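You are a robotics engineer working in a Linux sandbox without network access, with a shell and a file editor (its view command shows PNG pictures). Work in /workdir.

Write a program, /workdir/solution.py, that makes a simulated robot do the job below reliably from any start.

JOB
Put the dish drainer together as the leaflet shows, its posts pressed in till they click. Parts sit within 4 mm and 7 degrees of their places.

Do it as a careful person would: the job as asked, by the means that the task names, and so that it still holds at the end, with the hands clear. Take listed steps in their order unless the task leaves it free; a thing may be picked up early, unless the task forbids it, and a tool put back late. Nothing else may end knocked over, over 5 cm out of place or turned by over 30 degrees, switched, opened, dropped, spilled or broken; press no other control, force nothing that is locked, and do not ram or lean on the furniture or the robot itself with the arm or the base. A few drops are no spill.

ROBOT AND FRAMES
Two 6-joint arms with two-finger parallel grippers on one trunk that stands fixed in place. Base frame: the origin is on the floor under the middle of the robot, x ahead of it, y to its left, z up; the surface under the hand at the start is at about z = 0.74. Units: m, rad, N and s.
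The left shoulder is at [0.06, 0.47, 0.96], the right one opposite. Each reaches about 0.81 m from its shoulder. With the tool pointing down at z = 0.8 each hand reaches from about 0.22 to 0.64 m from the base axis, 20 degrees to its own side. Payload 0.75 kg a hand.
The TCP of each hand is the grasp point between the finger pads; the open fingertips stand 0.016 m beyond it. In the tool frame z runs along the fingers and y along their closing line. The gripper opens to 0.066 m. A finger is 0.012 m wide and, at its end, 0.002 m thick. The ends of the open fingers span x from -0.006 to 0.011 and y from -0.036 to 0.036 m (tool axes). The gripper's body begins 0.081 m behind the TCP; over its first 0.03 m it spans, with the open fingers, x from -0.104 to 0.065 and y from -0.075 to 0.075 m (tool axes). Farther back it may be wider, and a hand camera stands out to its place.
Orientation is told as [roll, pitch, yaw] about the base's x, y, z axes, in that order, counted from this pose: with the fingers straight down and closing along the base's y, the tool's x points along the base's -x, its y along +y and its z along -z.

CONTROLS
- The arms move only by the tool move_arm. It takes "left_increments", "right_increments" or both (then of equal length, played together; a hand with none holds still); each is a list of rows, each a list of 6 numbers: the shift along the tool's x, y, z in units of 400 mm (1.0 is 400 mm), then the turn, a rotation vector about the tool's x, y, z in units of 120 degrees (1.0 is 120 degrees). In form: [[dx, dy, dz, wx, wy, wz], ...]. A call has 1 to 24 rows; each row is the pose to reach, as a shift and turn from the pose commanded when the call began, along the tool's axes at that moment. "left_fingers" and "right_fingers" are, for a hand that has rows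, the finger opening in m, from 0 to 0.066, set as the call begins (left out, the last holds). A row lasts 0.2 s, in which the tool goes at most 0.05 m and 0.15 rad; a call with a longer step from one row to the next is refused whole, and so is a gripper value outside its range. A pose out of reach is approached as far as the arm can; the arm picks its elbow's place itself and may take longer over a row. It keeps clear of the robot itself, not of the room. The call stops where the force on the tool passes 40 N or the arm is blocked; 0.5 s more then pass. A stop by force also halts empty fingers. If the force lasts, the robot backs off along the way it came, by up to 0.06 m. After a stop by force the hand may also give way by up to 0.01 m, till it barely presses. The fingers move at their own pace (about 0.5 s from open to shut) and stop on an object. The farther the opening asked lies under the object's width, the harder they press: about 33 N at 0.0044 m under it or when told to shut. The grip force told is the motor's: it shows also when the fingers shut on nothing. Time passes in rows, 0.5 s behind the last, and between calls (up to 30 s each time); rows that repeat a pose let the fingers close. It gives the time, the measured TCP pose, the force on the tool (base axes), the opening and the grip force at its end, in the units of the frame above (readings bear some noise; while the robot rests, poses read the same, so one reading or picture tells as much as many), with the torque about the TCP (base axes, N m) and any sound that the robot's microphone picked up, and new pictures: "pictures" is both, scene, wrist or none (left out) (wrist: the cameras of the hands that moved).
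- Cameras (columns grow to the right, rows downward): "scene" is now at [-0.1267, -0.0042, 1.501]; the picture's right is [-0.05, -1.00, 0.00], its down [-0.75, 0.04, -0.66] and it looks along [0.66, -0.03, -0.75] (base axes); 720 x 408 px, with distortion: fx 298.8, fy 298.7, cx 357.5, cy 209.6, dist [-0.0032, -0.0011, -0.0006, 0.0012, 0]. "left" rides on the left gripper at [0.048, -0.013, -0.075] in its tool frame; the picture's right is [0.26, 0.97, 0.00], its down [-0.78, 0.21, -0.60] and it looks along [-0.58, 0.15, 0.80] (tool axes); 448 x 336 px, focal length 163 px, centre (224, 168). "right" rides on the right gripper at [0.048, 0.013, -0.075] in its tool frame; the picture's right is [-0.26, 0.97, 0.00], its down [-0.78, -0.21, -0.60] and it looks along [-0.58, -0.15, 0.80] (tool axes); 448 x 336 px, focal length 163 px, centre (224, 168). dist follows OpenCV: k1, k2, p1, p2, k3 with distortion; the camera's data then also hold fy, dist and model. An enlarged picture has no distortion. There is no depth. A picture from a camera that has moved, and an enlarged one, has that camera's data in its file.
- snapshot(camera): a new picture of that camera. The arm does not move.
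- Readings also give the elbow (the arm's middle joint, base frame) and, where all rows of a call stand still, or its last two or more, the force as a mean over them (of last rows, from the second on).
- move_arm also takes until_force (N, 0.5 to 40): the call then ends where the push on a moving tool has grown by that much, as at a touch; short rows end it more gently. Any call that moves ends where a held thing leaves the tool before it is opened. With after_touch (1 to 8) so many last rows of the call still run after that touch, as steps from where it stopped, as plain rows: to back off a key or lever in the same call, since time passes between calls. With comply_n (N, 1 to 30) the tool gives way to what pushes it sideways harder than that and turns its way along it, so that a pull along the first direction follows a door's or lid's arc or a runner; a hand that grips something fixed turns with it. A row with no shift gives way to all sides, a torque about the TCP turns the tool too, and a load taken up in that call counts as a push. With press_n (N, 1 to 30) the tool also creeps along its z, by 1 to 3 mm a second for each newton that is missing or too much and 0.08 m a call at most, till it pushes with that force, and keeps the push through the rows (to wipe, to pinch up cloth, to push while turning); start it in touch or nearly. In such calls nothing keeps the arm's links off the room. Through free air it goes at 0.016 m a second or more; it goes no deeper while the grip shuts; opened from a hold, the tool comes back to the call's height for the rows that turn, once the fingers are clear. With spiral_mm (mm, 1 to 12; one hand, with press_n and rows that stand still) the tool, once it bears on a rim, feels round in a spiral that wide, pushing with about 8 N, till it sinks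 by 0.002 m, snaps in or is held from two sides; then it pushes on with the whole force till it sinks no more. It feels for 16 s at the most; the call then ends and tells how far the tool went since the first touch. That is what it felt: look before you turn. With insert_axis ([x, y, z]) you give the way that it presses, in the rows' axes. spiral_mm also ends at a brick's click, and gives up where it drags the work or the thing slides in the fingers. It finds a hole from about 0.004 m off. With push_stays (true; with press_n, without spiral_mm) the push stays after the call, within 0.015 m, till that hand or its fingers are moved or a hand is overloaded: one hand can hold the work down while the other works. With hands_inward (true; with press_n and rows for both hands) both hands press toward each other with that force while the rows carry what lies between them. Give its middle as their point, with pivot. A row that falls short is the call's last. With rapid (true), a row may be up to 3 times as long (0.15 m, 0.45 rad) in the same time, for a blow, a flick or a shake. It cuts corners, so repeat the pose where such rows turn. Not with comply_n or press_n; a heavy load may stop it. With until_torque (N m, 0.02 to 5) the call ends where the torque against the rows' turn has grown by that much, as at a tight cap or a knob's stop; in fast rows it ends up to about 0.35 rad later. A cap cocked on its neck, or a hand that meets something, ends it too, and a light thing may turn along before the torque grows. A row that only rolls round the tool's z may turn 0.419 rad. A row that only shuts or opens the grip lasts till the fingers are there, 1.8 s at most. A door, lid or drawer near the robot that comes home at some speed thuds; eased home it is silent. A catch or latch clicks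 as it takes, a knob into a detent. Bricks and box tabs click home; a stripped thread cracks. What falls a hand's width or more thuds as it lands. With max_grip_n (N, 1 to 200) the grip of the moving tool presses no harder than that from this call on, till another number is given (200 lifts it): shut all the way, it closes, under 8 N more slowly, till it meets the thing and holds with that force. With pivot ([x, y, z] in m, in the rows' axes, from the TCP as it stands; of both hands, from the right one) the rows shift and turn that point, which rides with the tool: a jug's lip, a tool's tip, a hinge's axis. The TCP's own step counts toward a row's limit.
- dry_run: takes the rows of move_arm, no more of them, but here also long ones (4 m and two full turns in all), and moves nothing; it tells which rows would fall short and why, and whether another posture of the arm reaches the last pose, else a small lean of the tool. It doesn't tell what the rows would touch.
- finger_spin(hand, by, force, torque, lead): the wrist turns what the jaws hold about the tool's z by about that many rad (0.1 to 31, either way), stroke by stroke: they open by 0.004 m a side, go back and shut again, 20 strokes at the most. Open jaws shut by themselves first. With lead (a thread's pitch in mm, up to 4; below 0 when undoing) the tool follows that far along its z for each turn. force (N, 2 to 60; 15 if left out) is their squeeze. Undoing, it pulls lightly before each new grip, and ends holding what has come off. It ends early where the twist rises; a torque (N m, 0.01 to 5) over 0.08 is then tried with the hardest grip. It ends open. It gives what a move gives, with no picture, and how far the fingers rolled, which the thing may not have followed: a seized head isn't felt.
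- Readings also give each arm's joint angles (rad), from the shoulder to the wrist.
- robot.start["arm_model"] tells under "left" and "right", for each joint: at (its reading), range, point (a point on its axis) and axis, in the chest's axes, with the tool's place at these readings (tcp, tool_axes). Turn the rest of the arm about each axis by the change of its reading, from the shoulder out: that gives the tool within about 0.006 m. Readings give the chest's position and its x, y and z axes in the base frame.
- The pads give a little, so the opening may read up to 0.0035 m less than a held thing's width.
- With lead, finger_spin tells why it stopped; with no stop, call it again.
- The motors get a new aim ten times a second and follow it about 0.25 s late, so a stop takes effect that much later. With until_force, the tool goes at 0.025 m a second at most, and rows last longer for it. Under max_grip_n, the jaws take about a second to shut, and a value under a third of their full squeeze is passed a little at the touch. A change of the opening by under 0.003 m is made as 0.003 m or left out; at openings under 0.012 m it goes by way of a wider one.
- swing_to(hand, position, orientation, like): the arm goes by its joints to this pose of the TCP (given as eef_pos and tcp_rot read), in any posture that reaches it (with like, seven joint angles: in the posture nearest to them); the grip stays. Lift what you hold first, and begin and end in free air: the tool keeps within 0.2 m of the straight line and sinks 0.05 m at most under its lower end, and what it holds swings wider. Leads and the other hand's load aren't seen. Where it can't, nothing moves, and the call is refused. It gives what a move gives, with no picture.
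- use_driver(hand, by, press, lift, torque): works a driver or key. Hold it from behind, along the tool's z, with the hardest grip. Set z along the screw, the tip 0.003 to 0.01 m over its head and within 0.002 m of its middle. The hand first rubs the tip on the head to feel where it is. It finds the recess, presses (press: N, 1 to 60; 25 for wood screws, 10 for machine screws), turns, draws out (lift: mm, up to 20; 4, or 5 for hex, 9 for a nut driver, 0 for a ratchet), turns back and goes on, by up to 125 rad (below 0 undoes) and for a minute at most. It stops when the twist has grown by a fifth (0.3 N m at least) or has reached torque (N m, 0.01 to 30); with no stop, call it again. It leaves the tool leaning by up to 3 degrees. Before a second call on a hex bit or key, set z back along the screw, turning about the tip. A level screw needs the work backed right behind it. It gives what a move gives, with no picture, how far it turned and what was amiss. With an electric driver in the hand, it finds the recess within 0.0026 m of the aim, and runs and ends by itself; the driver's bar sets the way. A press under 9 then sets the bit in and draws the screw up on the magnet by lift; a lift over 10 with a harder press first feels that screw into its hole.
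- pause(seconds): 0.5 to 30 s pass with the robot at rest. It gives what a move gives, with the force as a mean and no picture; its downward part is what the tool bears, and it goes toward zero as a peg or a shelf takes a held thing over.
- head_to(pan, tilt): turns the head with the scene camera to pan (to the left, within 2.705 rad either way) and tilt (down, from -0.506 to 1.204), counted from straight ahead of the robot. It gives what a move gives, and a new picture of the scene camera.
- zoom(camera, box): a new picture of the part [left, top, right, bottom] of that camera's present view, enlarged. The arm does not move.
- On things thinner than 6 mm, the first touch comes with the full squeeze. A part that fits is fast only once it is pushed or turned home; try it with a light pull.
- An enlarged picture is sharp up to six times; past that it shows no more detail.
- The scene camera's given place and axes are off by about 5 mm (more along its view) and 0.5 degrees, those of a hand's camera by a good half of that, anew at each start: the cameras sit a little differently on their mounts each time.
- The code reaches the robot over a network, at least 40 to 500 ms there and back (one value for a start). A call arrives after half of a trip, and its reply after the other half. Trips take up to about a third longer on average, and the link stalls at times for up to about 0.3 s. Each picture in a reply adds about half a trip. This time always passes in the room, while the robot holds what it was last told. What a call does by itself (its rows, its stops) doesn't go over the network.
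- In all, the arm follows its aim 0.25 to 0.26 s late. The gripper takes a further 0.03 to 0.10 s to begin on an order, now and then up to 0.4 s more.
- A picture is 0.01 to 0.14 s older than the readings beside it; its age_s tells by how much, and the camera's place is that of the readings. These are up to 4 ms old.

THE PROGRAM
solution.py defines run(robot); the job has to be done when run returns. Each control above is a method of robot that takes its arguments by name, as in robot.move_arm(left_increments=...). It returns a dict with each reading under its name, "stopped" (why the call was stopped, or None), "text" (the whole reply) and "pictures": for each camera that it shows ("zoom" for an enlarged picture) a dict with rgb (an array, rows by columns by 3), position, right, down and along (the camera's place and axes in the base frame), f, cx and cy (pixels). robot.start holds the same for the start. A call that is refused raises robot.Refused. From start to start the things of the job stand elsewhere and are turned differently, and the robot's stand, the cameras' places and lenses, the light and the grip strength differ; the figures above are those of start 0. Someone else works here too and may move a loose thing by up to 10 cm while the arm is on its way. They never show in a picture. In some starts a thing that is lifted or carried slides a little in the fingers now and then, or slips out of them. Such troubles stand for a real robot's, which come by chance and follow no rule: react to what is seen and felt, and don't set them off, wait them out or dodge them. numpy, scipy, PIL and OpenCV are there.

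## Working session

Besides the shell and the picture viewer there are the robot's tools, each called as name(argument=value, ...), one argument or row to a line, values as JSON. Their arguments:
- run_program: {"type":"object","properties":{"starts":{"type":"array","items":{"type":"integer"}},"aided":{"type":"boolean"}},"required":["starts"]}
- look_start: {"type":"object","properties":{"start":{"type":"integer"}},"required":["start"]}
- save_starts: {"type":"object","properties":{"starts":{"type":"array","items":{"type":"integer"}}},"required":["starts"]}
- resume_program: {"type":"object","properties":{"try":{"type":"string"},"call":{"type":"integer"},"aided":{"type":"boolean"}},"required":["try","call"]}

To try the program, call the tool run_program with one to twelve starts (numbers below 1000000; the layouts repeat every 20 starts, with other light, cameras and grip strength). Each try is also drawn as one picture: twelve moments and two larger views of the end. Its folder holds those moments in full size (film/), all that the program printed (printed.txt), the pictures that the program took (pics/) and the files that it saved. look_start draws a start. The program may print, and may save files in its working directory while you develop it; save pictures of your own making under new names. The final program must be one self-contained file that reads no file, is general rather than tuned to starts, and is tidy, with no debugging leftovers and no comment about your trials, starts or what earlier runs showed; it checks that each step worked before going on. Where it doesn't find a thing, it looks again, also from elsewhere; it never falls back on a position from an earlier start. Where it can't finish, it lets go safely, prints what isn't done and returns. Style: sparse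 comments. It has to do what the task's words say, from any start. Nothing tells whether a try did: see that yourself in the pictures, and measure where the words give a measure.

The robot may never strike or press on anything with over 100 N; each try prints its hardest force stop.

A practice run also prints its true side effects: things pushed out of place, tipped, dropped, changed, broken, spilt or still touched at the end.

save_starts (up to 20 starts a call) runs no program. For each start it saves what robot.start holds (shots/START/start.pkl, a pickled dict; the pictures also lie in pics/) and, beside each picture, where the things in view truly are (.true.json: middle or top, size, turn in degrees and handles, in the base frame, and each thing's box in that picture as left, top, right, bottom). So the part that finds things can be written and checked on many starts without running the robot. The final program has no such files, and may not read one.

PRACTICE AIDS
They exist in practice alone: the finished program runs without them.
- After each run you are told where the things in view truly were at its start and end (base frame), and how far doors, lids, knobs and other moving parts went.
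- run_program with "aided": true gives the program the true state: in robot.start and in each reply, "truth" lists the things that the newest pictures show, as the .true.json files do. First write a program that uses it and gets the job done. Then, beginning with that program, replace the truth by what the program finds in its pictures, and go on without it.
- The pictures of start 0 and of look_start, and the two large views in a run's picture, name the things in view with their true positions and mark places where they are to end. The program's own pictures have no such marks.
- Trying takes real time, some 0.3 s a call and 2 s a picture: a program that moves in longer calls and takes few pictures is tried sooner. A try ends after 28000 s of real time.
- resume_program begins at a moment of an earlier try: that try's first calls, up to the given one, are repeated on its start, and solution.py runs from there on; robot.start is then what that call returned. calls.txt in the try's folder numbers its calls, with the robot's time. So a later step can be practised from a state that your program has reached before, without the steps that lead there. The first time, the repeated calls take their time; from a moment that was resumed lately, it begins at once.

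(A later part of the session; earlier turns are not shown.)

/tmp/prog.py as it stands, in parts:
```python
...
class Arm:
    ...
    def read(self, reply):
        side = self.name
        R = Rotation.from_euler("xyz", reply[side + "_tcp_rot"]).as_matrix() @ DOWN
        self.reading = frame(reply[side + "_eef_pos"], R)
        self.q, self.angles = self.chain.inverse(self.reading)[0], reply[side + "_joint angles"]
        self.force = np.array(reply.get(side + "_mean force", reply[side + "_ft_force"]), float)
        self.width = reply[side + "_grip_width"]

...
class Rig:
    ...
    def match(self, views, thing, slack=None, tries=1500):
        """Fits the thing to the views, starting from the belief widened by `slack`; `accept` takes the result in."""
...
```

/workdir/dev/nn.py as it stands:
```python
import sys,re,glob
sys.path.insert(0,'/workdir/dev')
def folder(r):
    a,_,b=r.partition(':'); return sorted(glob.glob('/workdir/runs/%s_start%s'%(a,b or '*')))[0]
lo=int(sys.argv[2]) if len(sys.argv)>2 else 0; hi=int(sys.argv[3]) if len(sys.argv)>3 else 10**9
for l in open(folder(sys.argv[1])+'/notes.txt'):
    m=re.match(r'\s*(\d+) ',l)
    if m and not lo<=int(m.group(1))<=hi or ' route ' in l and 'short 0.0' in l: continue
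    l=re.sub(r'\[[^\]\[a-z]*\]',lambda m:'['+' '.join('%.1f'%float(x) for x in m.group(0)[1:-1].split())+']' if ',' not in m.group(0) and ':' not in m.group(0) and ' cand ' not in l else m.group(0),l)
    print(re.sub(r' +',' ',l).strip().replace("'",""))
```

```bash
cd /workdir/dev; python nn.py 037:172 245 316 | cut -c1-170 | tail -50; echo; python nn.py 037:172 940 1145 | cut -c1-170 | grep -v "draw h" | head -130
```

```text
257 standing [3.7 35.7 0.2]
262 feed over 7.7 off 1.5 [0.8 -1.1] [-0.3 -0.1 0.2] [1.2 -1.5 -2.2] [0.4 -40.3 -12.9 -2.6 -1.1 1.2]
263 feed over 7.3 off 0.9 [0.6 -0.5] [-0.1 -0.0 -0.1] [-2.2 3.2 0.7] [-0.4 -3.2 -11.8 -3.8 -4.1 -0.9]
264 feed over 4.9 off 0.9 [0.7 -0.5] [-0.3 -0.2 -0.1] [-1.8 2.9 0.9] [-0.2 -7.3 -6.7 -10.4 -9.3 6.2]
265 feed over 4.7 off 0.5 [0.4 0.2] [-0.2 -0.1 0.1] [-0.8 1.5 0.8] [-0.4 -4.7 -7.1 -11.2 -8.7 8.8]
266 feed over 3.2 off 0.8 [0.2 0.7] [-0.1 -0.1 0.0] [-1.5 1.8 0.9] [-0.3 -5.2 -5.9 -12.8 -7.8 9.1]
267 feed over 3.0 off 1.8 [-0.7 1.6] [-0.0 0.0 0.1] [-0.8 0.6 1.0] [-0.5 -4.5 -3.4 -11.2 -7.6 8.5]
268 feed over 2.0 off 2.1 [-1.2 1.7] [0.2 0.1 0.0] [-0.3 0.1 1.1] [0.6 -2.7 -5.7 -7.1 -1.3 2.8]
269 feed over 0.5 off 3.1 [-1.6 2.5] [0.2 0.1 0.1] [-0.0 -1.2 1.2] [0.9 -4.1 -3.4 -5.1 2.6 1.8]
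270 feed over -0.4 off 2.2 [-1.1 1.7] [-0.0 0.0 0.2] [-0.9 1.3 3.0] [0.8 -5.0 -4.4 -1.7 5.5 1.8]
271 feed over -0.5 off 2.1 [-1.1 1.6] [-0.0 0.0 0.2] [-1.4 0.4 5.1] [0.8 -1.9 -4.2 -1.3 5.8 3.7]
272 feed over -1.3 off 0.6 [-0.5 0.4] [-0.2 -0.1 0.0] [-0.1 0.7 2.6] [0.9 -3.0 -4.1 1.8 7.9 1.5]
273 feed over -1.6 off 0.5 [0.2 0.4] [-0.2 -0.2 -0.0] [-2.9 2.6 5.2] [0.2 -0.4 -2.9 -2.4 -5.9 5.0]
274 feed over -1.8 off 0.6 [0.2 0.5] [-0.2 -0.2 -0.0] [-2.0 0.6 6.7] [0.0 -0.8 -2.6 -3.5 -4.6 4.4]
277 see base [left, scene, right] 0 s0.79 n606 m201 x1.0
277 see hoop 4 [left, scene, right] 0 s0.68 n153 m42 x1.2
277 standing [1.4 16.0 0.1]
277 feed over -2.0 off 1.4 [0.1 1.1] [0.0 0.1 0.4] [-2.0 0.6 6.7] [0.0 -0.8 -2.6 -3.5 -4.6 4.4]
278 feed over -2.1 off 1.0 [0.5 0.6] [0.0 -0.0 0.3] [-3.0 1.8 4.4] [0.1 -0.2 -2.9 -6.8 3.6 11.0]
279 feed over -2.1 off 1.3 [0.4 1.2] [0.1 0.2 0.1] [-3.5 1.4 6.9] [-2.9 1.9 -2.8 -2.0 -4.3 2.8]
280 feed over -2.0 off 1.3 [0.2 1.2] [0.2 0.3 0.1] [-3.5 1.3 8.5] [-3.6 2.1 -3.9 -0.6 6.2 -0.5]
281 feed over -2.2 off 0.6 [0.3 -0.4] [-0.1 0.3 -0.1] [-2.2 0.9 4.8] [-4.0 1.6 -3.8 -1.6 4.3 -1.2]
282 feed over -2.4 off 1.0 [0.6 -0.6] [-0.2 0.2 -0.1] [-3.7 2.4 5.4] [-3.8 1.1 -2.6 -6.6 0.9 2.1]
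283 feed over -2.3 off 0.5 [0.3 -0.4] [-0.3 0.5 -0.1] [-3.4 1.5 5.5] [-5.9 0.4 -3.1 -2.4 -5.2 -3.3]
284 feed over -2.3 off 0.4 [0.3 -0.2] [-0.3 0.5 -0.0] [-4.3 2.3 6.4] [-5.9 0.4 -3.1 -3.9 -6.2 -2.0]
290 see base [left, scene, right] 0 s0.81 n637 m217 x1.5
290 see hoop 4 [left, scene, right] 0 s0.69 n160 m44 x0.7
290 standing [1.8 29.9 0.7]
291 feed over 9.2 off 1.3 [-0.5 1.1] [-0.0 0.5 0.2] [-1.8 1.2 0.2] [-0.8 -4.9 -7.0 -1.1 -4.2 0.7]
292 feed over 8.3 off 1.8 [-0.3 1.6] [0.1 0.5 0.2] [-0.3 0.1 1.3] [-1.2 -3.8 -6.5 -1.4 -2.3 1.3]
293 feed over 7.1 off 1.2 [-0.5 1.0] [-0.0 0.5 0.1] [-0.4 0.7 0.9] [-1.3 -3.5 -6.1 -0.2 -2.8 0.2]
294 feed over 6.0 off 1.6 [-0.6 1.3] [-0.0 0.5 0.2] [-0.3 0.4 1.3] [-1.0 -2.9 -5.6 0.1 -0.8 2.4]
295 feed over 3.2 off 0.5 [-0.2 0.4] [-0.1 0.2 -0.0] [-0.9 0.9 0.7] [0.6 -4.9 -4.8 -4.4 -0.1 4.2]
296 feed over 2.0 off 0.3 [-0.2 0.1] [-0.2 0.2 -0.1] [-0.5 0.4 0.9] [0.0 -4.8 -3.8 -3.8 -4.7 3.1]
297 feed over 0.1 off 0.8 [-0.7 0.5] [-0.1 0.3 -0.1] [-0.2 0.4 1.1] [0.2 -5.9 -4.5 0.6 -1.5 -1.6]
298 feed over -0.9 off 1.2 [-0.9 0.6] [-0.1 0.4 -0.1] [-0.0 -0.4 1.6] [-0.4 -5.2 -5.0 4.9 -0.7 -7.8]
299 feed over -1.5 off 1.5 [-1.2 1.0] [-0.1 0.4 -0.0] [-1.1 0.0 3.0] [0.1 -4.0 -3.5 5.3 -0.4 -6.2]
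300 feed over -1.7 off 1.5 [-1.0 1.1] [-0.1 0.4 -0.0] [-1.7 1.3 5.2] [-0.4 -1.2 -3.0 6.1 -1.4 -6.6]
301 feed over -1.7 off 1.4 [-0.6 1.1] [-0.1 0.4 0.1] [0.1 -0.2 4.1] [-0.8 -0.2 -4.8 11.5 6.9 -11.4]
302 feed over -5.3 off 3.2 [3.1 -0.2] [-0.3 -0.2 0.1] [-2.5 1.1 3.7] [-2.5 0.4 -9.0 0.4 6.5 -3.7]
305 see base [left, scene, right] 0 s0.77 n577 m184 x1.0
305 see hoop 4 [left, scene, right] 0 s0.67 n157 m36 x1.7
305 standing [1.4 13.4 1.2]
306 sink h 13.1 [1.5 -0.0] [0.3 1.2 -0.5] [0.2 -2.5 0.9]
307 sink h 10.1 [3.5 2.9] [0.5 0.8 -0.2] [-8.9 4.3 9.7]
315 see hoop 4 [scene, left] 0 s0.54 n154 m16 x2.2
315 see hoop 4 [scene, left] 1 s0.55 n160 m12 x1.1
315 PLACED hoop 4 [2.2 -0.0 0.7]
315 plan [0.3 left 11]
315 FETCH hoop 5 left 0.35 lean 10 [0.0 44.1 79.9]

940 see post 4 [scene, right] 0 s0.80 n126 m28 x1.4
940 PLACED post 4 [0.8 0.3 0.7]
944 see base [scene] 0 s0.66 n289 m86 x0.4
945 see hoop board [scene] 0 s0.71 n351 m114 x0.4
946 see post board [scene] 0 s0.63 n299 m80 x1.5
947 see cutlery cup [scene] 0 s0.75 n313 m61 x0.8
948 see sponge dish [scene] 0 s0.90 n225 m53 x0.4
949 see hoop 1 [scene] 0 s0.77 n128 m23 x1.2
950 see hoop 2 [scene] 0 s0.76 n128 m24 x0.4
951 see hoop 3 [scene] 0 s0.73 n130 m27 x0.2
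952 see hoop 4 [scene] 0 s0.49 n128 m8 x1.4
952 see hoop 4 [scene] 1 s0.58 n162 m9 x2.8
953 see hoop 5 [scene] 0 s0.74 n128 m28 x0.4
954 see hoop 6 [scene] 0 s0.69 n130 m23 x0.3
955 see divider 1 [scene] 0 s0.99 n40 m13 x0.3
956 see divider 2 [scene] 0 s0.99 n40 m12 x0.5
957 see post 1 [scene] 0 s0.90 n71 m24 x0.6
958 see post 2 [scene] 0 s0.82 n71 m20 x0.5
959 see post 3 [scene] 0 s0.84 n70 m20 x0.3
960 see post 4 [scene] 0 s0.89 n71 m22 x0.3
960 plan [2.8 left 6]
960 plan [2.8 left 6]
960 FETCH hoop 4 left 2.76 lean 30 [0.0 39.9 81.5]
964 see base [scene] 0 s0.75 n166 m65 x0.4
964 see hoop 4 [left, scene] 0 s0.27 n162 m-9 x2.5
964 see hoop 4 [left, scene] 1 s0.64 n148 m23 x3.1
964 plan [1.9 left 6]
964 FETCH hoop 4 left 1.92 lean 34 [0.0 39.9 81.5]
967 see base [scene] 0 s0.69 n196 m67 x0.4
967 see hoop 4 [left, scene] 0 s0.67 n150 m20 x1.5
974 grip 1.9 [-0.2 -0.1 -0.5] [0.2 -0.2 -0.1]
981 see base [left, scene] 0 s0.65 n376 m107 x0.9
981 host moved [0.1 0.0 -0.3] [-0.1 0.1 0.0]
986 see base [left, scene] 0 s0.70 n358 m111 x0.9
986 host moved [0.1 -0.0 -0.2] [-0.0 0.0 0.1]
987 plan [1.1 left 104]
987 DELIVER hoop 4 1.06 True
991 see base [left, scene, right] 0 s0.71 n484 m149 x1.2
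991 see hoop 4 [left, scene, right] 0 s0.67 n184 m44 x3.1
991 standing [1.6 38.6 2.3]
993 feed over 8.5 off 0.6 [-0.3 -0.3] [-0.1 0.3 -0.2] [-2.1 3.5 0.8] [-4.3 -4.4 -11.6 2.2 -10.0 -4.2]
994 feed over 7.2 off 0.8 [-0.6 0.4] [-0.1 0.3 -0.1] [-2.6 3.3 0.3] [-4.1 -5.1 -9.7 2.0 -9.8 -3.7]
995 feed over 6.4 off 2.4 [-2.0 1.1] [0.1 0.3 -0.2] [-1.1 1.8 0.9] [-0.8 -5.2 -6.5 -0.1 -7.0 -2.6]
996 feed over 5.0 off 2.8 [-1.7 2.0] [0.3 0.3 -0.2] [-0.4 1.2 1.3] [-1.3 -5.1 -6.2 3.2 -2.7 -8.1]
997 feed over 4.1 off 2.1 [-0.3 1.9] [0.1 -0.1 0.2] [-0.0 0.2 0.7] [-0.3 -5.2 -6.3 -3.1 5.2 1.3]
998 feed over 2.2 off 0.2 [-0.1 0.1] [-0.2 -0.1 0.1] [-0.8 2.2 0.5] [-0.5 -5.7 -6.5 -2.5 2.3 2.4]
999 feed over -0.5 off 0.9 [0.2 -0.8] [-0.5 -0.3 -0.0] [-1.4 2.4 0.7] [-0.6 -9.0 -4.4 -3.7 -6.9 3.5]
1000 feed over -0.6 off 0.8 [-0.1 0.8] [-0.1 -0.2 -0.1] [-0.5 0.0 0.8] [-0.6 -6.6 -3.3 -5.3 -5.5 2.7]
1001 feed over -1.1 off 1.3 [-0.1 1.2] [-0.0 -0.2 -0.1] [-0.0 0.2 1.1] [-0.6 -4.6 -2.8 -7.3 -4.8 3.1]
1002 feed over -1.8 off 1.7 [-0.3 1.6] [-0.0 -0.1 -0.0] [-0.7 0.6 3.4] [-1.5 -3.8 -2.3 -5.2 -3.4 0.5]
1003 feed over -1.7 off 2.2 [-0.9 1.9] [-0.1 0.1 0.2] [-1.8 1.9 3.6] [-2.3 -1.3 -1.7 -1.8 -2.9 0.5]
1004 feed over -1.6 off 2.3 [-1.6 1.7] [-0.1 0.3 0.0] [-1.2 0.5 5.1] [-2.9 1.4 -2.0 4.4 -1.9 -5.7]
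1005 feed over -1.7 off 1.8 [-1.3 1.1] [-0.2 0.1 0.2] [0.0 0.2 7.4] [-1.2 1.6 -0.9 5.7 6.1 -2.3]
1006 feed over -1.7 off 1.9 [-1.4 -1.1] [-0.6 0.1 -0.2] [0.3 0.9 6.4] [-0.8 1.4 -0.1 12.8 2.4 -8.2]
1009 see base [left, scene, right] 0 s0.64 n431 m116 x1.1
1009 see hoop 4 [left, scene, right] 0 s0.60 n146 m28 x0.6
1009 see hoop 4 [left, scene, right] 1 s0.71 n179 m50 x1.5
1009 standing [8.7 14.4 1.8]
1009 feed over -3.6 off 9.7 [4.8 -2.8] [0.7 -1.7 -5.3] [0.3 0.9 6.4] [-0.8 1.4 -0.1 12.8 2.4 -8.2]
1010 feed over -3.7 off 3.8 [3.0 -0.7] [-1.0 -1.2 -0.9] [-1.3 1.1 4.1] [-0.9 -1.3 0.4 -2.8 -6.0 -4.3]
1011 feed over -3.4 off 2.1 [1.8 0.1] [-1.2 -0.8 -0.5] [-1.2 0.2 4.9] [-2.2 -0.1 2.4 -3.3 -9.2 -2.2]
1012 feed over -3.0 off 0.7 [0.3 0.6] [-1.3 -0.4 0.0] [-0.3 -1.0 4.1] [-2.5 0.1 0.3 -2.6 -4.8 -4.3]
1013 feed over -3.1 off 1.2 [-0.2 1.1] [-1.3 -0.4 0.1] [-0.6 -0.2 5.6] [-2.1 2.0 2.4 -4.7 -5.5 0.4]
1014 feed over -3.0 off 1.6 [-1.3 0.5] [-1.4 -0.1 0.3] [0.6 -1.7 6.3] [-2.0 1.9 0.2 4.6 7.2 -2.5]
1015 feed over -3.1 off 1.7 [-1.2 -0.9] [-1.6 -0.2 0.2] [0.9 0.7 6.9] [-1.0 2.6 -0.5 10.2 6.3 -1.1]
1016 feed over -3.3 off 1.1 [-0.9 -0.6] [-1.5 -0.3 -0.1] [1.0 0.4 8.2] [-0.6 1.5 2.0 12.4 -6.5 -1.6]
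1017 feed over -3.3 off 1.1 [-0.9 -0.4] [-1.4 -0.4 -0.1] [0.8 0.9 8.2] [-0.1 1.7 1.8 16.7 -6.9 -5.9]
1023 see base [left, scene, right] 0 s0.69 n493 m142 x0.9
1023 see hoop 4 [left, scene, right] 0 s0.59 n193 m37 x2.1
1023 see hoop 4 [left, scene, right] 1 s0.60 n194 m40 x0.5
1023 see hoop 4 [left, scene, right] 2 s0.63 n205 m41 x1.1
1023 standing [4.2 28.1 2.6]
1025 feed over 8.5 off 1.1 [-0.1 -1.1] [-0.2 -0.3 0.0] [2.5 -4.3 -1.5] [1.6 -39.1 -2.2 -2.6 -4.3 -0.4]
1026 feed over 7.7 off 0.6 [-0.3 -0.1] [-0.1 -0.1 0.4] [0.5 -1.1 1.2] [0.3 -3.0 -4.8 3.6 -1.3 -1.4]
1027 feed over 5.0 off 1.2 [0.6 -0.9] [-0.2 -0.4 0.2] [-0.8 0.7 0.8] [1.3 -3.8 -6.0 -1.4 -1.1 3.2]
1028 feed over 3.2 off 1.0 [0.9 0.4] [0.1 -0.5 0.0] [-0.7 1.0 0.9] [0.6 -5.7 -2.7 -6.5 -2.3 4.1]
1029 feed over 2.5 off 0.8 [0.6 0.5] [0.1 -0.4 0.0] [-0.5 -0.1 1.1] [0.3 -4.3 -3.3 -6.2 -2.1 3.2]
1030 feed over 1.4 off 1.0 [0.9 0.3] [0.1 -0.5 0.0] [-0.2 0.2 1.0] [0.4 -3.0 -2.8 -11.7 -3.3 7.9]
1031 feed over -0.1 off 0.8 [0.6 0.5] [0.1 -0.6 0.0] [-0.3 0.5 1.0] [0.7 -3.9 -1.4 -14.2 -3.1 9.8]
1032 feed over -1.8 off 0.9 [0.3 0.8] [0.1 -0.5 0.0] [-0.2 -0.0 1.2] [-0.2 -5.0 -1.7 -11.2 -1.2 5.4]
1033 feed over -3.0 off 0.4 [0.4 0.0] [-0.1 -0.5 0.0] [-2.2 2.9 2.5] [-0.1 -4.4 -0.6 -14.5 -4.5 9.8]
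1034 feed over -3.0 off 0.2 [0.0 0.2] [-0.2 -0.4 0.1] [-2.2 3.2 3.2] [-1.1 -2.4 0.5 -13.9 -7.7 11.2]
1035 feed over -2.6 off 2.3 [-1.4 1.8] [0.1 -0.1 0.1] [-0.8 -0.9 4.2] [-1.6 -0.8 2.1 -7.3 -5.3 4.9]
1036 feed over -2.6 off 2.7 [-1.6 2.0] [0.1 -0.0 0.2] [-1.0 0.8 6.8] [-1.2 2.1 3.2 -6.8 -4.0 7.6]
1037 feed over -2.9 off 2.8 [-2.7 0.0] [-0.2 0.1 0.1] [0.8 -1.3 7.5] [0.6 1.7 1.3 9.1 7.0 -3.1]
1038 feed over -3.1 off 2.7 [-2.2 -1.2] [-0.3 -0.2 -0.2] [2.1 0.5 9.3] [2.9 1.3 4.9 12.4 1.4 -3.2]
1041 see base [left, scene, right] 0 s0.63 n455 m119 x0.7
1041 see hoop 4 [left, scene, right] 0 s0.58 n173 m29 x1.9
1041 see hoop 4 [left, scene, right] 1 s0.68 n172 m39 x1.0
1041 standing [8.1 12.7 1.8]
1041 feed over -5.3 off 7.9 [0.9 -4.6] [-1.0 -1.5 -4.1] [2.1 0.5 9.3] [2.9 1.3 4.9 12.4 1.4 -3.2]
1044 see base [left, scene, right] 0 s0.65 n461 m123 x0.8
1044 see hoop 4 [left, scene, right] 0 s0.61 n172 m30 x0.3
1044 see hoop 4 [left, scene, right] 1 s0.62 n167 m34 x0.4
1044 see hoop 4 [left, scene, right] 2 s0.60 n163 m30 x0.5
1044 standing [7.7 12.5 1.8]
1050 see base [left, scene, right] 0 s0.68 n482 m139 x0.8
1050 see hoop 4 [left, scene, right] 0 s0.65 n206 m46 x1.7
1050 see hoop 4 [left, scene, right] 1 s0.71 n207 m53 x1.2
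1050 standing [8.0 23.4 2.2]
1052 feed over 8.8 off 0.6 [0.3 0.3] [-0.3 -0.2 -0.3] [2.6 -4.8 -1.9] [-2.9 -43.6 3.6 -2.8 -6.9 -0.2]
1053 feed over 5.9 off 1.0 [-0.2 -0.7] [-0.4 -0.1 -0.3] [0.4 -0.5 1.4] [-2.4 -7.1 0.9 3.7 -4.6 -8.5]
1054 feed over 4.4 off 0.9 [0.7 -0.6] [-0.4 -0.4 -0.0] [-0.1 -0.5 0.8] [-0.7 -4.6 -1.3 -3.7 -1.8 0.1]
1055 feed over 2.8 off 1.1 [0.6 -0.9] [-0.4 -0.5 0.0] [-0.3 -0.2 0.8] [0.6 -4.2 -1.3 -8.7 -2.4 6.3]
1056 feed over 1.0 off 1.8 [0.8 -1.5] [-0.6 -0.5 0.1] [-0.4 0.5 0.9] [0.2 -5.0 -0.6 -11.2 -6.7 11.2]
1057 feed over -1.3 off 1.9 [0.5 -1.8] [-0.7 -0.5 0.1] [-0.8 1.1 1.0] [0.5 -7.0 -0.9 -10.6 -8.1 11.5]
1058 feed over -2.7 off 0.9 [0.4 -0.7] [-0.4 -0.5 -0.1] [-1.1 1.0 1.2] [-0.1 -7.5 -0.3 -10.3 -8.4 8.0]
1059 feed over -3.7 off 0.5 [0.5 -0.2] [-0.3 -0.5 -0.0] [-0.8 0.6 1.1] [0.0 -6.2 -0.4 -12.9 -8.3 10.3]
1060 feed over -5.3 off 0.6 [0.5 -0.2] [-0.4 -0.5 -0.1] [-0.8 0.7 1.2] [-1.1 -7.6 1.1 -13.0 -11.4 9.1]
1063 see base [left, scene, right] 0 s0.64 n455 m121 x1.0
1063 see hoop 4 [left, scene, right] 0 s0.66 n188 m44 x1.2
1063 standing [1.2 12.8 1.2]
1064 sink h 12.7 [0.6 -0.2] [-0.1 -1.1 -0.3] [1.2 -1.9 -0.9]
1065 sink h 5.9 [-1.2 -0.7] [0.1 -0.8 -0.3] [1.4 -1.0 1.9]
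1066 sink h 3.2 [-0.9 -0.8] [-0.1 -0.9 -0.1] [1.6 -0.9 1.8]
1067 sink h 1.1 [-1.2 -1.0] [-0.3 -0.4 -0.1] [1.8 -1.3 1.7]
1068 sink h -0.2 [-1.0 -0.8] [-0.2 -0.3 -0.1] [2.4 -1.5 2.5]
1069 sink h -2.9 [-0.1 0.1] [-0.0 -0.3 0.3] [2.1 -0.8 1.9]
1070 sink h -4.7 [-0.6 0.3] [-0.0 -0.3 0.3] [2.2 -0.8 1.9]
1078 see hoop 4 [scene, left] 0 s0.46 n152 m9 x1.8
1078 see hoop 4 [scene, left] 1 s0.47 n170 m6 x2.0
1078 see hoop 4 [scene, left] 0 s0.55 n170 m16 x3.4
1078 see hoop 4 [scene, left] 1 s0.45 n163 m6 x1.9
1078 TROUBLE the hoop 4 is not seen in its place
1081 see base [scene] 0 s0.66 n286 m83 x0.5
1082 see hoop board [scene] 0 s0.70 n351 m112 x0.3
1083 see post board [scene] 0 s0.62 n299 m78 x1.5
1084 see hoop 4 [scene] 0 s0.43 n130 m6 x1.2
1084 see hoop 4 [scene] 1 s0.68 n126 m24 x3.4
1084 plan [2.1 left 6]
```

```bash
cd /workdir/dev; cat > k17.py <<'E'
import glob,re,numpy as np
R={}
for d in sorted(glob.glob('/workdir/runs/03[013467]_*')):
    try: N=open(d+'/notes.txt').read().split('\n')
    except Exception: continue
    cur=None
    for l in N:
        m=re.match(r'\s*(\d+) +(\S+) ?(.*)',l)
        if not m: continue
        i,w,rest=int(m.group(1)),m.group(2),m.group(3)
        if w=='DELIVER' and rest.endswith('True'): cur=dict(run=d.split('/')[-1],i=i,name=rest.split()[0],h=None,sup=[])
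        elif w=='DELIVER': cur=None
        if not cur: continue
        if w=='sink': cur['h']=float(rest.split()[1]); cur['f']=float(rest.split('[')[3].split(']')[0].split()[2]); cur['sup']=[]
        if w=='see' and cur['h'] is not None: cur['sup'].append(float(rest.split('] ')[1].split()[1][1:]))
        if w in('PLACED','TROUBLE'):
            cur['end']=w; 
            if cur['h'] is not None: R.setdefault(cur['name'],[]).append(cur)
            cur=None
for n,S in R.items():
    h=np.array([s['h'] for s in S]); print(n,len(S),np.percentile(h,[0,2,10,50,90,98,100]).round(1), 'sup',np.percentile([max(s['sup']) for s in S if s['sup']],[0,2,5,10,50]).round(2))
    print('  ',[(s['run'][:3]+':'+s['run'][9:],s['i'],s['h'],s['f'],s['sup'],s['end'][0]) for s in S if s['h']>4 or s['end']!='PLACED' or (n=='hoop' and max(s['sup'])<.6)])
E
python k17.py
```

```text
hoop 218 [-4.7 -1.6 -1.3 -0.6  0.1  0.8 10.1] sup [0.49 0.55 0.59 0.62 0.7 ]
   [('030:55', 57, -1.5, 9.15, [0.59, 0.51], 'P'), ('030:77', 232, -0.3, 7.28, [0.55, 0.54], 'P'), ('031:87', 122, -0.5, 6.77, [0.47, 0.49, 0.45, 0.48], 'T'), ('031:87', 188, 0.1, 4.54, [0.46, 0.58], 'P'), ('031:87', 246, -0.1, 5.75, [0.58, 0.5], 'P'), ('033:101', 375, 4.1, 0.6, [], 'T'), ('033:106', 62, -1.0, 5.66, [0.54, 0.59], 'P'), ('033:112', 59, -0.6, 6.11, [0.58, 0.51], 'P'), ('034:135', 79, -0.9, 7.0, [0.55, 0.53], 'P'), ('034:141', 101, -0.9, 5.04, [0.54, 0.81], 'T'), ('037:160', 62, -0.3, 8.07, [0.51, 0.54], 'T'), ('037:160', 304, -0.6, 9.97, [0.58, 0.49], 'P'), ('037:165', 60, -0.9, 9.08, [0.51, 0.74], 'T'), ('037:172', 60, -0.9, 7.21, [0.55, 0.57], 'P'), ('037:172', 250, 10.1, 9.71, [0.54, 0.55], 'P'), ('037:172', 987, -4.7, 1.95, [0.46, 0.47, 0.55, 0.45], 'T')]
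sponge 35 [-0.7 -0.6 -0.3  0.1  1.1  2.1  3.8] sup [0.7  0.71 0.74 0.76 0.81]
   []
cutlery 38 [-0.6 -0.6 -0.5  0.1  0.5  0.7  0.8] sup [0.7  0.71 0.74 0.75 0.8 ]
   []
divider 65 [-0.8 -0.8 -0.4  0.   0.6  0.9  1.2] sup [0.84 0.85 0.86 0.89 0.94]
   []
post 128 [-0.6  0.   0.4  1.1  1.8  1.9  2.8] sup [0.57 0.59 0.6  0.65 0.84]
   [('030:44', 725, 1.3, 2.4, [0.65, 0.87], 'T'), ('030:70', 739, 0.8, 3.4, [0.58, 0.74], 'T')]
```

```bash
cd /workdir/dev; cat k15.py; python nn.py 037:170 | grep -n "TROUBLE\|TEXT\|ADRIFT" | cut -c1-150 | head -20
```

```text
from off import *
L=load(sys.argv[1]); g=Job(Fake(L[0][2])); a=g.arms[sys.argv[2]]; print('l1+l2',norm(a.chain.upper)+a.chain.fore,norm(a.chain.upper),a.chain.fore,a.chain.range.T)
for i in range(int(sys.argv[3]),int(sys.argv[4])):
    n,k,r,v=L[i]
    if 'left_eef_pos' in r:
        g.take(r); inc=np.array(k.get(a.name+'_increments',[[0]*6]))
        print(i,n[:4],'rows',len(inc),'far %.4f'%a.chain.inverse(a.reading)[1],'q',np.round(a.q,3).tolist(),'told',r[a.name+'_joint angles'][1],r[a.name+'_joint angles'][3],'z %.0f'%(a.reading[2,3]/MM),'inc',inc[-1][:3]*400,inc[-1][3:]*120, (r['stopped'] or '')[:60])
556:708 TEXT stopped in row 1 (right hand): the arm was blocked; the commanded pose is now the measured one []
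591:753 TEXT stopped in row 3 (right hand): the force on the tool passed its limit at 40 N (the readings are from after the stop); the commanded pose 
623:788 TEXT stopped in row 3 (right hand): the force on the tool passed its limit at 40 N (the readings are from after the stop); the commanded pose 
630:792 ADRIFT [-2.9 91.5 -175.7 -8.1 97.1 8.5] [0.3 0.1 0.6]
631:796 TEXT stopped in row 3 (right hand): the force on the tool passed its limit at 40 N (the readings are from after the stop); the commanded pose 
663:836 TROUBLE the post 1 does not go in
726:924 TEXT None [heard: snap]
774:986 TEXT None [heard: snap]
816:1043 TEXT None [heard: snap]
859:1101 TEXT None [heard: snap]
```

```bash
cd /workdir/dev; python k15.py 037:170 right 700 712 | cut -c1-230; python k15.py 037:170 right 745 755 | cut -c1-230; python nn.py 037:170 690 712 | cut -c1-150
```

```text
l1+l2 0.6058771205304275 0.30583574005100095 0.3000413804794266 [[-3.05 -1.82  0.03 -3.05 -1.83 -3.05]
 [ 3.05  1.22  3.11  3.05  2.2   3.05]]
700 move rows 4 far 0.5930 q [0.749, 1.109, 0.609, 0.106, 0.526, -0.139] told 1.11 0.606 z 872 inc [-31.75  -0.11 -22.  ] [ 0.03 -2.04 -0.14] 
704 move rows 4 far 0.5997 q [0.751, 1.156, 0.481, 0.08, 0.676, -0.111] told 1.155 0.483 z 872 inc [38.56  2.05 20.73] [-0.2   7.41  0.19] 
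705 move rows 3 far 0.6039 q [0.754, 1.098, 0.358, 0.067, 0.764, -0.097] told 1.1 0.354 z 957 inc [3.29 1.54 3.73] [-0.04  1.4  -0.11] 
706 move rows 9 far 0.6030 q [0.754, 1.137, 0.39, 0.074, 0.721, -0.108] told 1.136 0.389 z 921 inc [31.19  1.67 22.94] [-0.18 -0.55 -0.35] 
707 move rows 6 far 0.6048 q [0.754, 1.08, 0.317, 0.077, 0.786, -0.109] told 1.087 0.3 z 987 inc [-22.91   2.09 -11.58] [-0.66 -0.26 -0.6 ] 
708 move rows 11 far 0.6043 q [0.754, 1.098, 0.339, 0.079, 0.792, -0.111] told 1.105 0.325 z 962 inc [42.17  1.19 28.81] [-0.04  0.19 -0.16] stopped in row 1 (right hand): the arm was blocked; the comm
709 move rows 5 far 0.6043 q [0.754, 1.071, 0.339, 0.071, 0.819, -0.109] told 1.077 0.325 z 978 inc [ 5.09 -0.01  0.94] [-0.02  1.19 -0.1 ] 
710 move rows 4 far 0.6045 q [0.754, 1.075, 0.33, 0.071, 0.846, -0.107] told 1.077 0.326 z 974 inc [5.81 0.43 0.93] [-0.13  1.41  0.  ] 
711 move rows 4 far 0.6032 q [0.755, 1.088, 0.385, 0.068, 0.809, -0.103] told 1.091 0.377 z 946 inc [ 1.62 -0.05  1.01] [ 0.01  0.21 -0.01] 
l1+l2 0.6058771205304275 0.30583574005100095 0.3000413804794266 [[-3.05 -1.82  0.03 -3.05 -1.83 -3.05]
 [ 3.05  1.22  3.11  3.05  2.2   3.05]]
745 move rows 2 far 0.6032 q [0.754, 1.127, 0.383, 0.084, 0.768, -0.116] told 1.126 0.384 z 924 inc [ 2.41 -0.64  2.66] [ 0.15 -0.14  0.06] 
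746 move rows 2 far 0.6015 q [0.755, 1.071, 0.436, 0.071, 0.721, -0.106] told 1.07 0.438 z 949 inc [-30.68  -1.18 -24.62] [ 0.37 -3.27 -0.2 ] 
747 move rows 4 far 0.6001 q [0.755, 1.068, 0.472, 0.076, 0.722, -0.114] told 1.073 0.459 z 935 inc [12.79  0.85  7.54] [-0.31  1.65 -0.02] 
748 move rows 4 far 0.6014 q [0.755, 1.068, 0.439, 0.078, 0.714, -0.115] told 1.066 0.44 z 951 inc [ 6.26 -0.89  9.33] [ 0.09 -0.59  0.14] 
752 move rows 3 far 0.6057 q [0.755, 1.123, 0.251, 0.089, 0.866, -0.129] told 1.122 0.25 z 972 inc [4.05 1.49 0.31] [-1.06  2.76 -0.72] 
753 move rows 3 far 0.6039 q [0.751, 1.106, 0.357, 0.094, 0.829, -0.134] told 1.112 0.344 z 942 inc [ 6.57 -1.11  6.41] [-0.04  0.19 -0.03] stopped in row 3 (right hand): the force on the tool passed 
754 move rows 4 far 0.6043 q [0.751, 1.084, 0.341, 0.094, 0.83, -0.136] told 1.087 0.335 z 966 inc [-1.14 -0.79  1.04] [ 0.21 -0.59 -0.14] 
692 see base [right, scene, left] 0 s0.71 n424 m132 x0.4
692 see post 1 [right, scene, left] 0 s0.71 n124 m32 x3.6
692 standing [4.4 13.3 3.3]
692 feed over 0.3 off 4.4 [-2.9 -3.3] [-2.5 2.2 0.1] [6.8 6.1 10.0] [-0.9 3.1 -3.2 2.3 20.4 -7.5]
693 feed over 0.2 off 1.3 [-0.8 -1.0] [-1.7 1.7 -0.2] [1.6 1.5 10.8] [-0.5 3.2 4.8 -1.3 16.2 -2.1]
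694 feed over 0.2 off 0.9 [-0.6 -0.7] [-1.7 1.6 -0.2] [0.4 0.6 10.2] [-0.6 4.7 2.3 -2.1 21.9 -2.2]
695 feed over -0.3 off 1.9 [1.0 1.7] [-0.9 1.1 -0.1] [-6.8 -6.2 8.4] [-1.5 1.8 14.6 9.6 1.3 -13.3]
696 feed over -0.1 off 0.8 [0.0 0.8] [-1.2 1.4 -0.1] [1.4 1.1 10.1] [-1.0 2.4 10.2 9.0 -0.3 -9.3]
697 feed over -0.1 off 1.3 [-1.2 -0.5] [-1.8 1.6 -0.1] [6.2 4.6 11.3] [0.3 3.3 3.6 3.3 10.3 -3.6]
698 feed over -0.1 off 1.2 [-1.1 -0.5] [-1.8 1.6 -0.1] [5.4 4.2 11.2] [0.2 3.9 2.4 4.7 16.4 -3.2]
703 see base [right, scene, left] 0 s0.75 n432 m143 x0.8
703 see post 1 [right, scene, left] 0 s0.53 n129 m19 x4.0
703 see post 1 [right, scene, left] 1 s0.74 n125 m36 x1.1
703 standing [6.6 27.3 8.2]
708 TEXT stopped in row 1 (right hand): the arm was blocked; the commanded pose is now the measured one []
708 glide blocked [4.7 5.4 -0.7]
708 feed over 103.8 off 9.6 [-6.0 -7.5] [-6.3 6.4 -0.5] [4.7 5.4 -0.7] [0.0 0.0 0.0 0.0 0.0 0.0]
709 feed over 120.0 off 6.1 [-4.3 -4.3] [-6.1 6.7 -0.5] [-4.9 -5.1 -1.1] [-0.7 28.3 2.5 5.1 -9.4 -2.5]
710 feed over 116.3 off 1.3 [-0.7 -1.1] [-5.3 5.7 -0.5] [-4.4 -4.5 -1.1] [-0.6 24.6 14.3 4.7 -16.1 -3.9]
711 feed over 87.8 off 1.6 [1.2 1.0] [-4.1 4.4 -0.3] [7.0 6.8 -0.7] [-1.1 12.3 -37.0 7.4 21.3 -8.1]
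712 feed over 102.1 off 2.1 [0.9 -1.9] [-5.0 5.1 -0.9] [-3.9 -3.4 -0.4] [-0.6 27.6 12.3 -6.2 -13.5 7.0]
```

```bash
cd /workdir/dev; python k16.py | cut -c1-1500; cat b2.py; cat /tmp/b2_old_a.txt | head -20
```

```text
hoop 0 0.5 n 96 steps 11.4 bore 0.06 long 0.05 retry 0.03
hoop 0.5 0.55 n 55 steps 10.4 bore 0.00 long 0.00 retry 0.00
hoop 0.55 0.575 n 18 steps 9.4 bore 0.00 long 0.00 retry 0.00
hoop 0.575 0.587 n 1 steps 11.0 bore 0.00 long 0.00 retry 0.00
sponge 0 0.5 n 4 steps 10.0 bore 0.00 long 0.00 retry 0.00
sponge 0.5 0.55 n 13 steps 10.9 bore 0.15 long 0.00 retry 0.00
sponge 0.55 0.575 n 11 steps 10.4 bore 0.09 long 0.00 retry 0.00
cutlery 0 0.5 n 7 steps 10.0 bore 0.00 long 0.00 retry 0.00
cutlery 0.5 0.55 n 15 steps 10.2 bore 0.07 long 0.07 retry 0.00
cutlery 0.55 0.575 n 10 steps 9.6 bore 0.10 long 0.00 retry 0.00
divider 0 0.5 n 11 steps 9.1 bore 0.00 long 0.00 retry 0.00
divider 0.5 0.55 n 24 steps 8.2 bore 0.00 long 0.00 retry 0.00
divider 0.55 0.575 n 18 steps 7.5 bore 0.00 long 0.00 retry 0.00
divider 0.575 0.587 n 1 steps 7.0 bore 0.00 long 0.00 retry 0.00
post 0 0.5 n 7 steps 10.6 bore 0.00 long 0.00 retry 0.00
post 0.5 0.55 n 14 steps 11.8 bore 0.21 long 0.07 retry 0.07
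post 0.55 0.575 n 83 steps 9.6 bore 0.13 long 0.00 retry 0.00
post 0.575 0.587 n 22 steps 9.8 bore 0.05 long 0.00 retry 0.00
post 0.587 0.7 n 8 steps 20.5 bore 0.12 long 0.12 retry 0.12
[('033_start108', 682, 'post', '0.507', 10.0, 10), ('037_start170', 365, 'hoop', '0.487', 10.0, 10), ('037_start170', 673, 'post', '0.592', 50.0, 10), ('037_start172', 250, 'hoop', '0.420', 30.0, 11), ('037_start172', 987, 'hoop', '0.430', 34.0, 14)]
[('start84', 'post', '0.588', 50.0, 7, 0), ('start99', 'post', '0.587', 45.0, 11, 0), ('start102', 'post', '0.589', 50.0, 12, 0), ('start124', 'post', '0.587', 50.0, 8, 0), ('start135', 'post', '0.590', 45.0, 5, 0), ('start138', 'post', '0.588', 50.0, 8, 0), ('start162', 'post', '0.590', 50.0, 11, 0), ('start170', 'post', '0.592', 50.0, 102, 10)]
# offline planner check from true layouts
from off import *
import json
import off
def setup(n):
    st=pickle.load(open(f'/workdir/shots/{n}/start.pkl','rb')); j=Job(Fake(st))
    tr={}
    for f in glob.glob(f'/workdir/shots/{n}/pics/*.true.json'):
        d=json.load(open(f)); d=d if isinstance(d,list) else d.get('things',d.get('truth'))
        for t in d: tr[(t['name'],tuple(t['centre']))]=t
    N=lambda s:[t for t in tr.values() if s in t['name']]
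    z=np.zeros(6)
    j.put(j.base,tp(N('drainer')[0]),z); j.put(j.cup,tp(N('cutlery')[0]),z); j.put(j.dish,tp(N('sponge')[0]),z)
    h=N('plate hoop'); c=np.mean([t['centre'] for t in h],0); j.put(j.hoop_board,flat(c[0],c[1],.74,h[0]['yaw']*DEG),z)
    d=N('divider'); c=np.mean([t['centre'] for t in d],0); j.put(j.post_board,flat(c[0],c[1],.74,d[0]['yaw']*DEG)@frame(mm(88,47,0)),z)
    for t in j.things: t.known=True
    for a in j.arms.values(): a.q=a.joints(frame(np.array(j.PARK)*(1,a.out,1),DOWN))[0]
    j.fence()
    return j
out=[]
def lean(T): return np.arccos(-T[2,2])/DEG
class J(Job):
    def follow(s,arm,path,**k):
        arm.q=path[-1]
        if k.get('width') is not None: arm.width=k['width']
    def anchor(s,arm): pass
    def watch(s,t): pass
    def overview(s): s.scene.camera='scene'; return [s.scene]*3
    def zoom(s,*a): s.scene.camera='scene'; return s.scene
    def observe(s,*a,**k): return True
    def take_hold(s,arm,part,g,hold):
        T=s.where(part)@hold; arm.q=arm.joints(T)[0]; arm.width=g.width
        s.put(part,s.where(part),np.zeros(6),arm); part.grasp=g
        out.append(' '+part.name[0]+':'+arm.name[0].upper()+'%.0f'%lean(T)+('w' if g.width<.004 and part in(s.cup,s.dish) else ''))
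    def draw_out(s,part):
        arm=part.holder; arm.q=arm.joints(raised(arm.pose,part.seat.depth+.006))[0]; part.seat=None
    def glide(s,arm,T,*a): arm.q=arm.joints(T)[0]; return True
    def sink(s,arm,T,*a): arm.q=arm.joints(T)[0]
    def feed(s,part,seat,turn): part.holder.q=part.holder.joints(s.tool_for(part,seat,turn,seat.depth-.005))[0]; return True
    def grip(s,arm,w,rows=0): arm.width=w
    def press(s,arm,p,c):
        if s.held(arm) and POKE: return False
        if not s.held(arm): out.append('!'+arm.name[0].upper()+'%.0f'%lean(arm.pose))
        s.clicks+=1; return True
    def release(s,part,seat):
        if seat not in s.places[part] or part.shape.pokes and not part.clicked and not POKE: out.append('>'+(seat.host.name[0] if seat.host else str(seat.pose[:2,3])))
        Job.release(s,part,seat)
def quiet(*a):
    NOTES.append(' '.join(map(str,a)))
    if a[0]=='TROUBLE': out.append(' ?'+str(a[1]))
off.note=quiet
POKE='p' in sys.argv
if __name__=='__main__':
  for n in [int(a) for a in sys.argv[1:] if a.isdigit()]:
    j=setup(n); j.__class__=J; out.clear(); t=time.time()
    try: j.assemble()
    except Trouble as e: out.append(' !!'+str(e))
    print(n,''.join(out),'%.0fs'%(time.time()-t),flush=True)
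  if 'v' in sys.argv: print('\n'.join(NOTES))
0  h:L10 h:L30 h:L10 h:L10 h:L10 h:L10 s:R6w c:R12 d:R20 d:R10 p:R40>b p:L40 p:R40>b p:L40 p:R40 p:R25 7s
1  h:L10 h:L30 h:L30 h:L30 h:L10 h:L10 s:R0w c:R0 d:R0 d:R0 p:R20>b p:L25 p:R40 p:R20 p:R5 7s
2  h:L10 h:L30 h:L30 h:L10 h:L10 h:L10 s:R0w c:R0 d:R0 d:R0 p:R50 p:R30 p:R15 p:R0 6s
3  h:L10 h:L30 h:L30 h:L30 h:L10 h:L10 s:R0w c:R0 d:R0 d:R0 p:R45 p:R25 p:R5 p:R0 7s
4  h:L10 h:L30 h:L30 h:L30 h:L30 h:L30 s:R0w c:R0 d:R10 d:R0 p:R35>b p:L40 p:R50 p:R35 p:R20 8s
5  h:L10 h:L10 h:L10 h:L10 h:L10 h:L30 s:R12w c:R12 d:R20 d:R10 p:R25>b p:L30 p:R25>b p:L30 p:R40 p:R25 7s
6  h:L10 h:L30 h:L30 h:L30 h:L10 h:L10 s:R0w c:R0 d:R0 d:R0 p:R50 p:R30 p:R10 p:R0 7s
7  h:L30 h:L30 h:L10 h:L10 h:L10 h:L10 s:R0w>[ 0.24 -0.04] s:L0w c:R12>[ 0.25 -0.1 ] c:L12 d:L30 d:L30 p:L45 p:R35 p:R15 p:R0 10s
8  h:L10 h:L30 h:L30 h:L10 h:L10 h:L10 s:R0w c:R0 d:R0 d:R0 p:R20>b p:L25 p:R35 p:R20 p:R10 7s
9  h:L30 h:L30 h:L30 h:L30 h:L30 h:L10 s:R18w c:R24 d:R50 d:R30 p:R35 p:R20 p:R5 p:R0 6s
```

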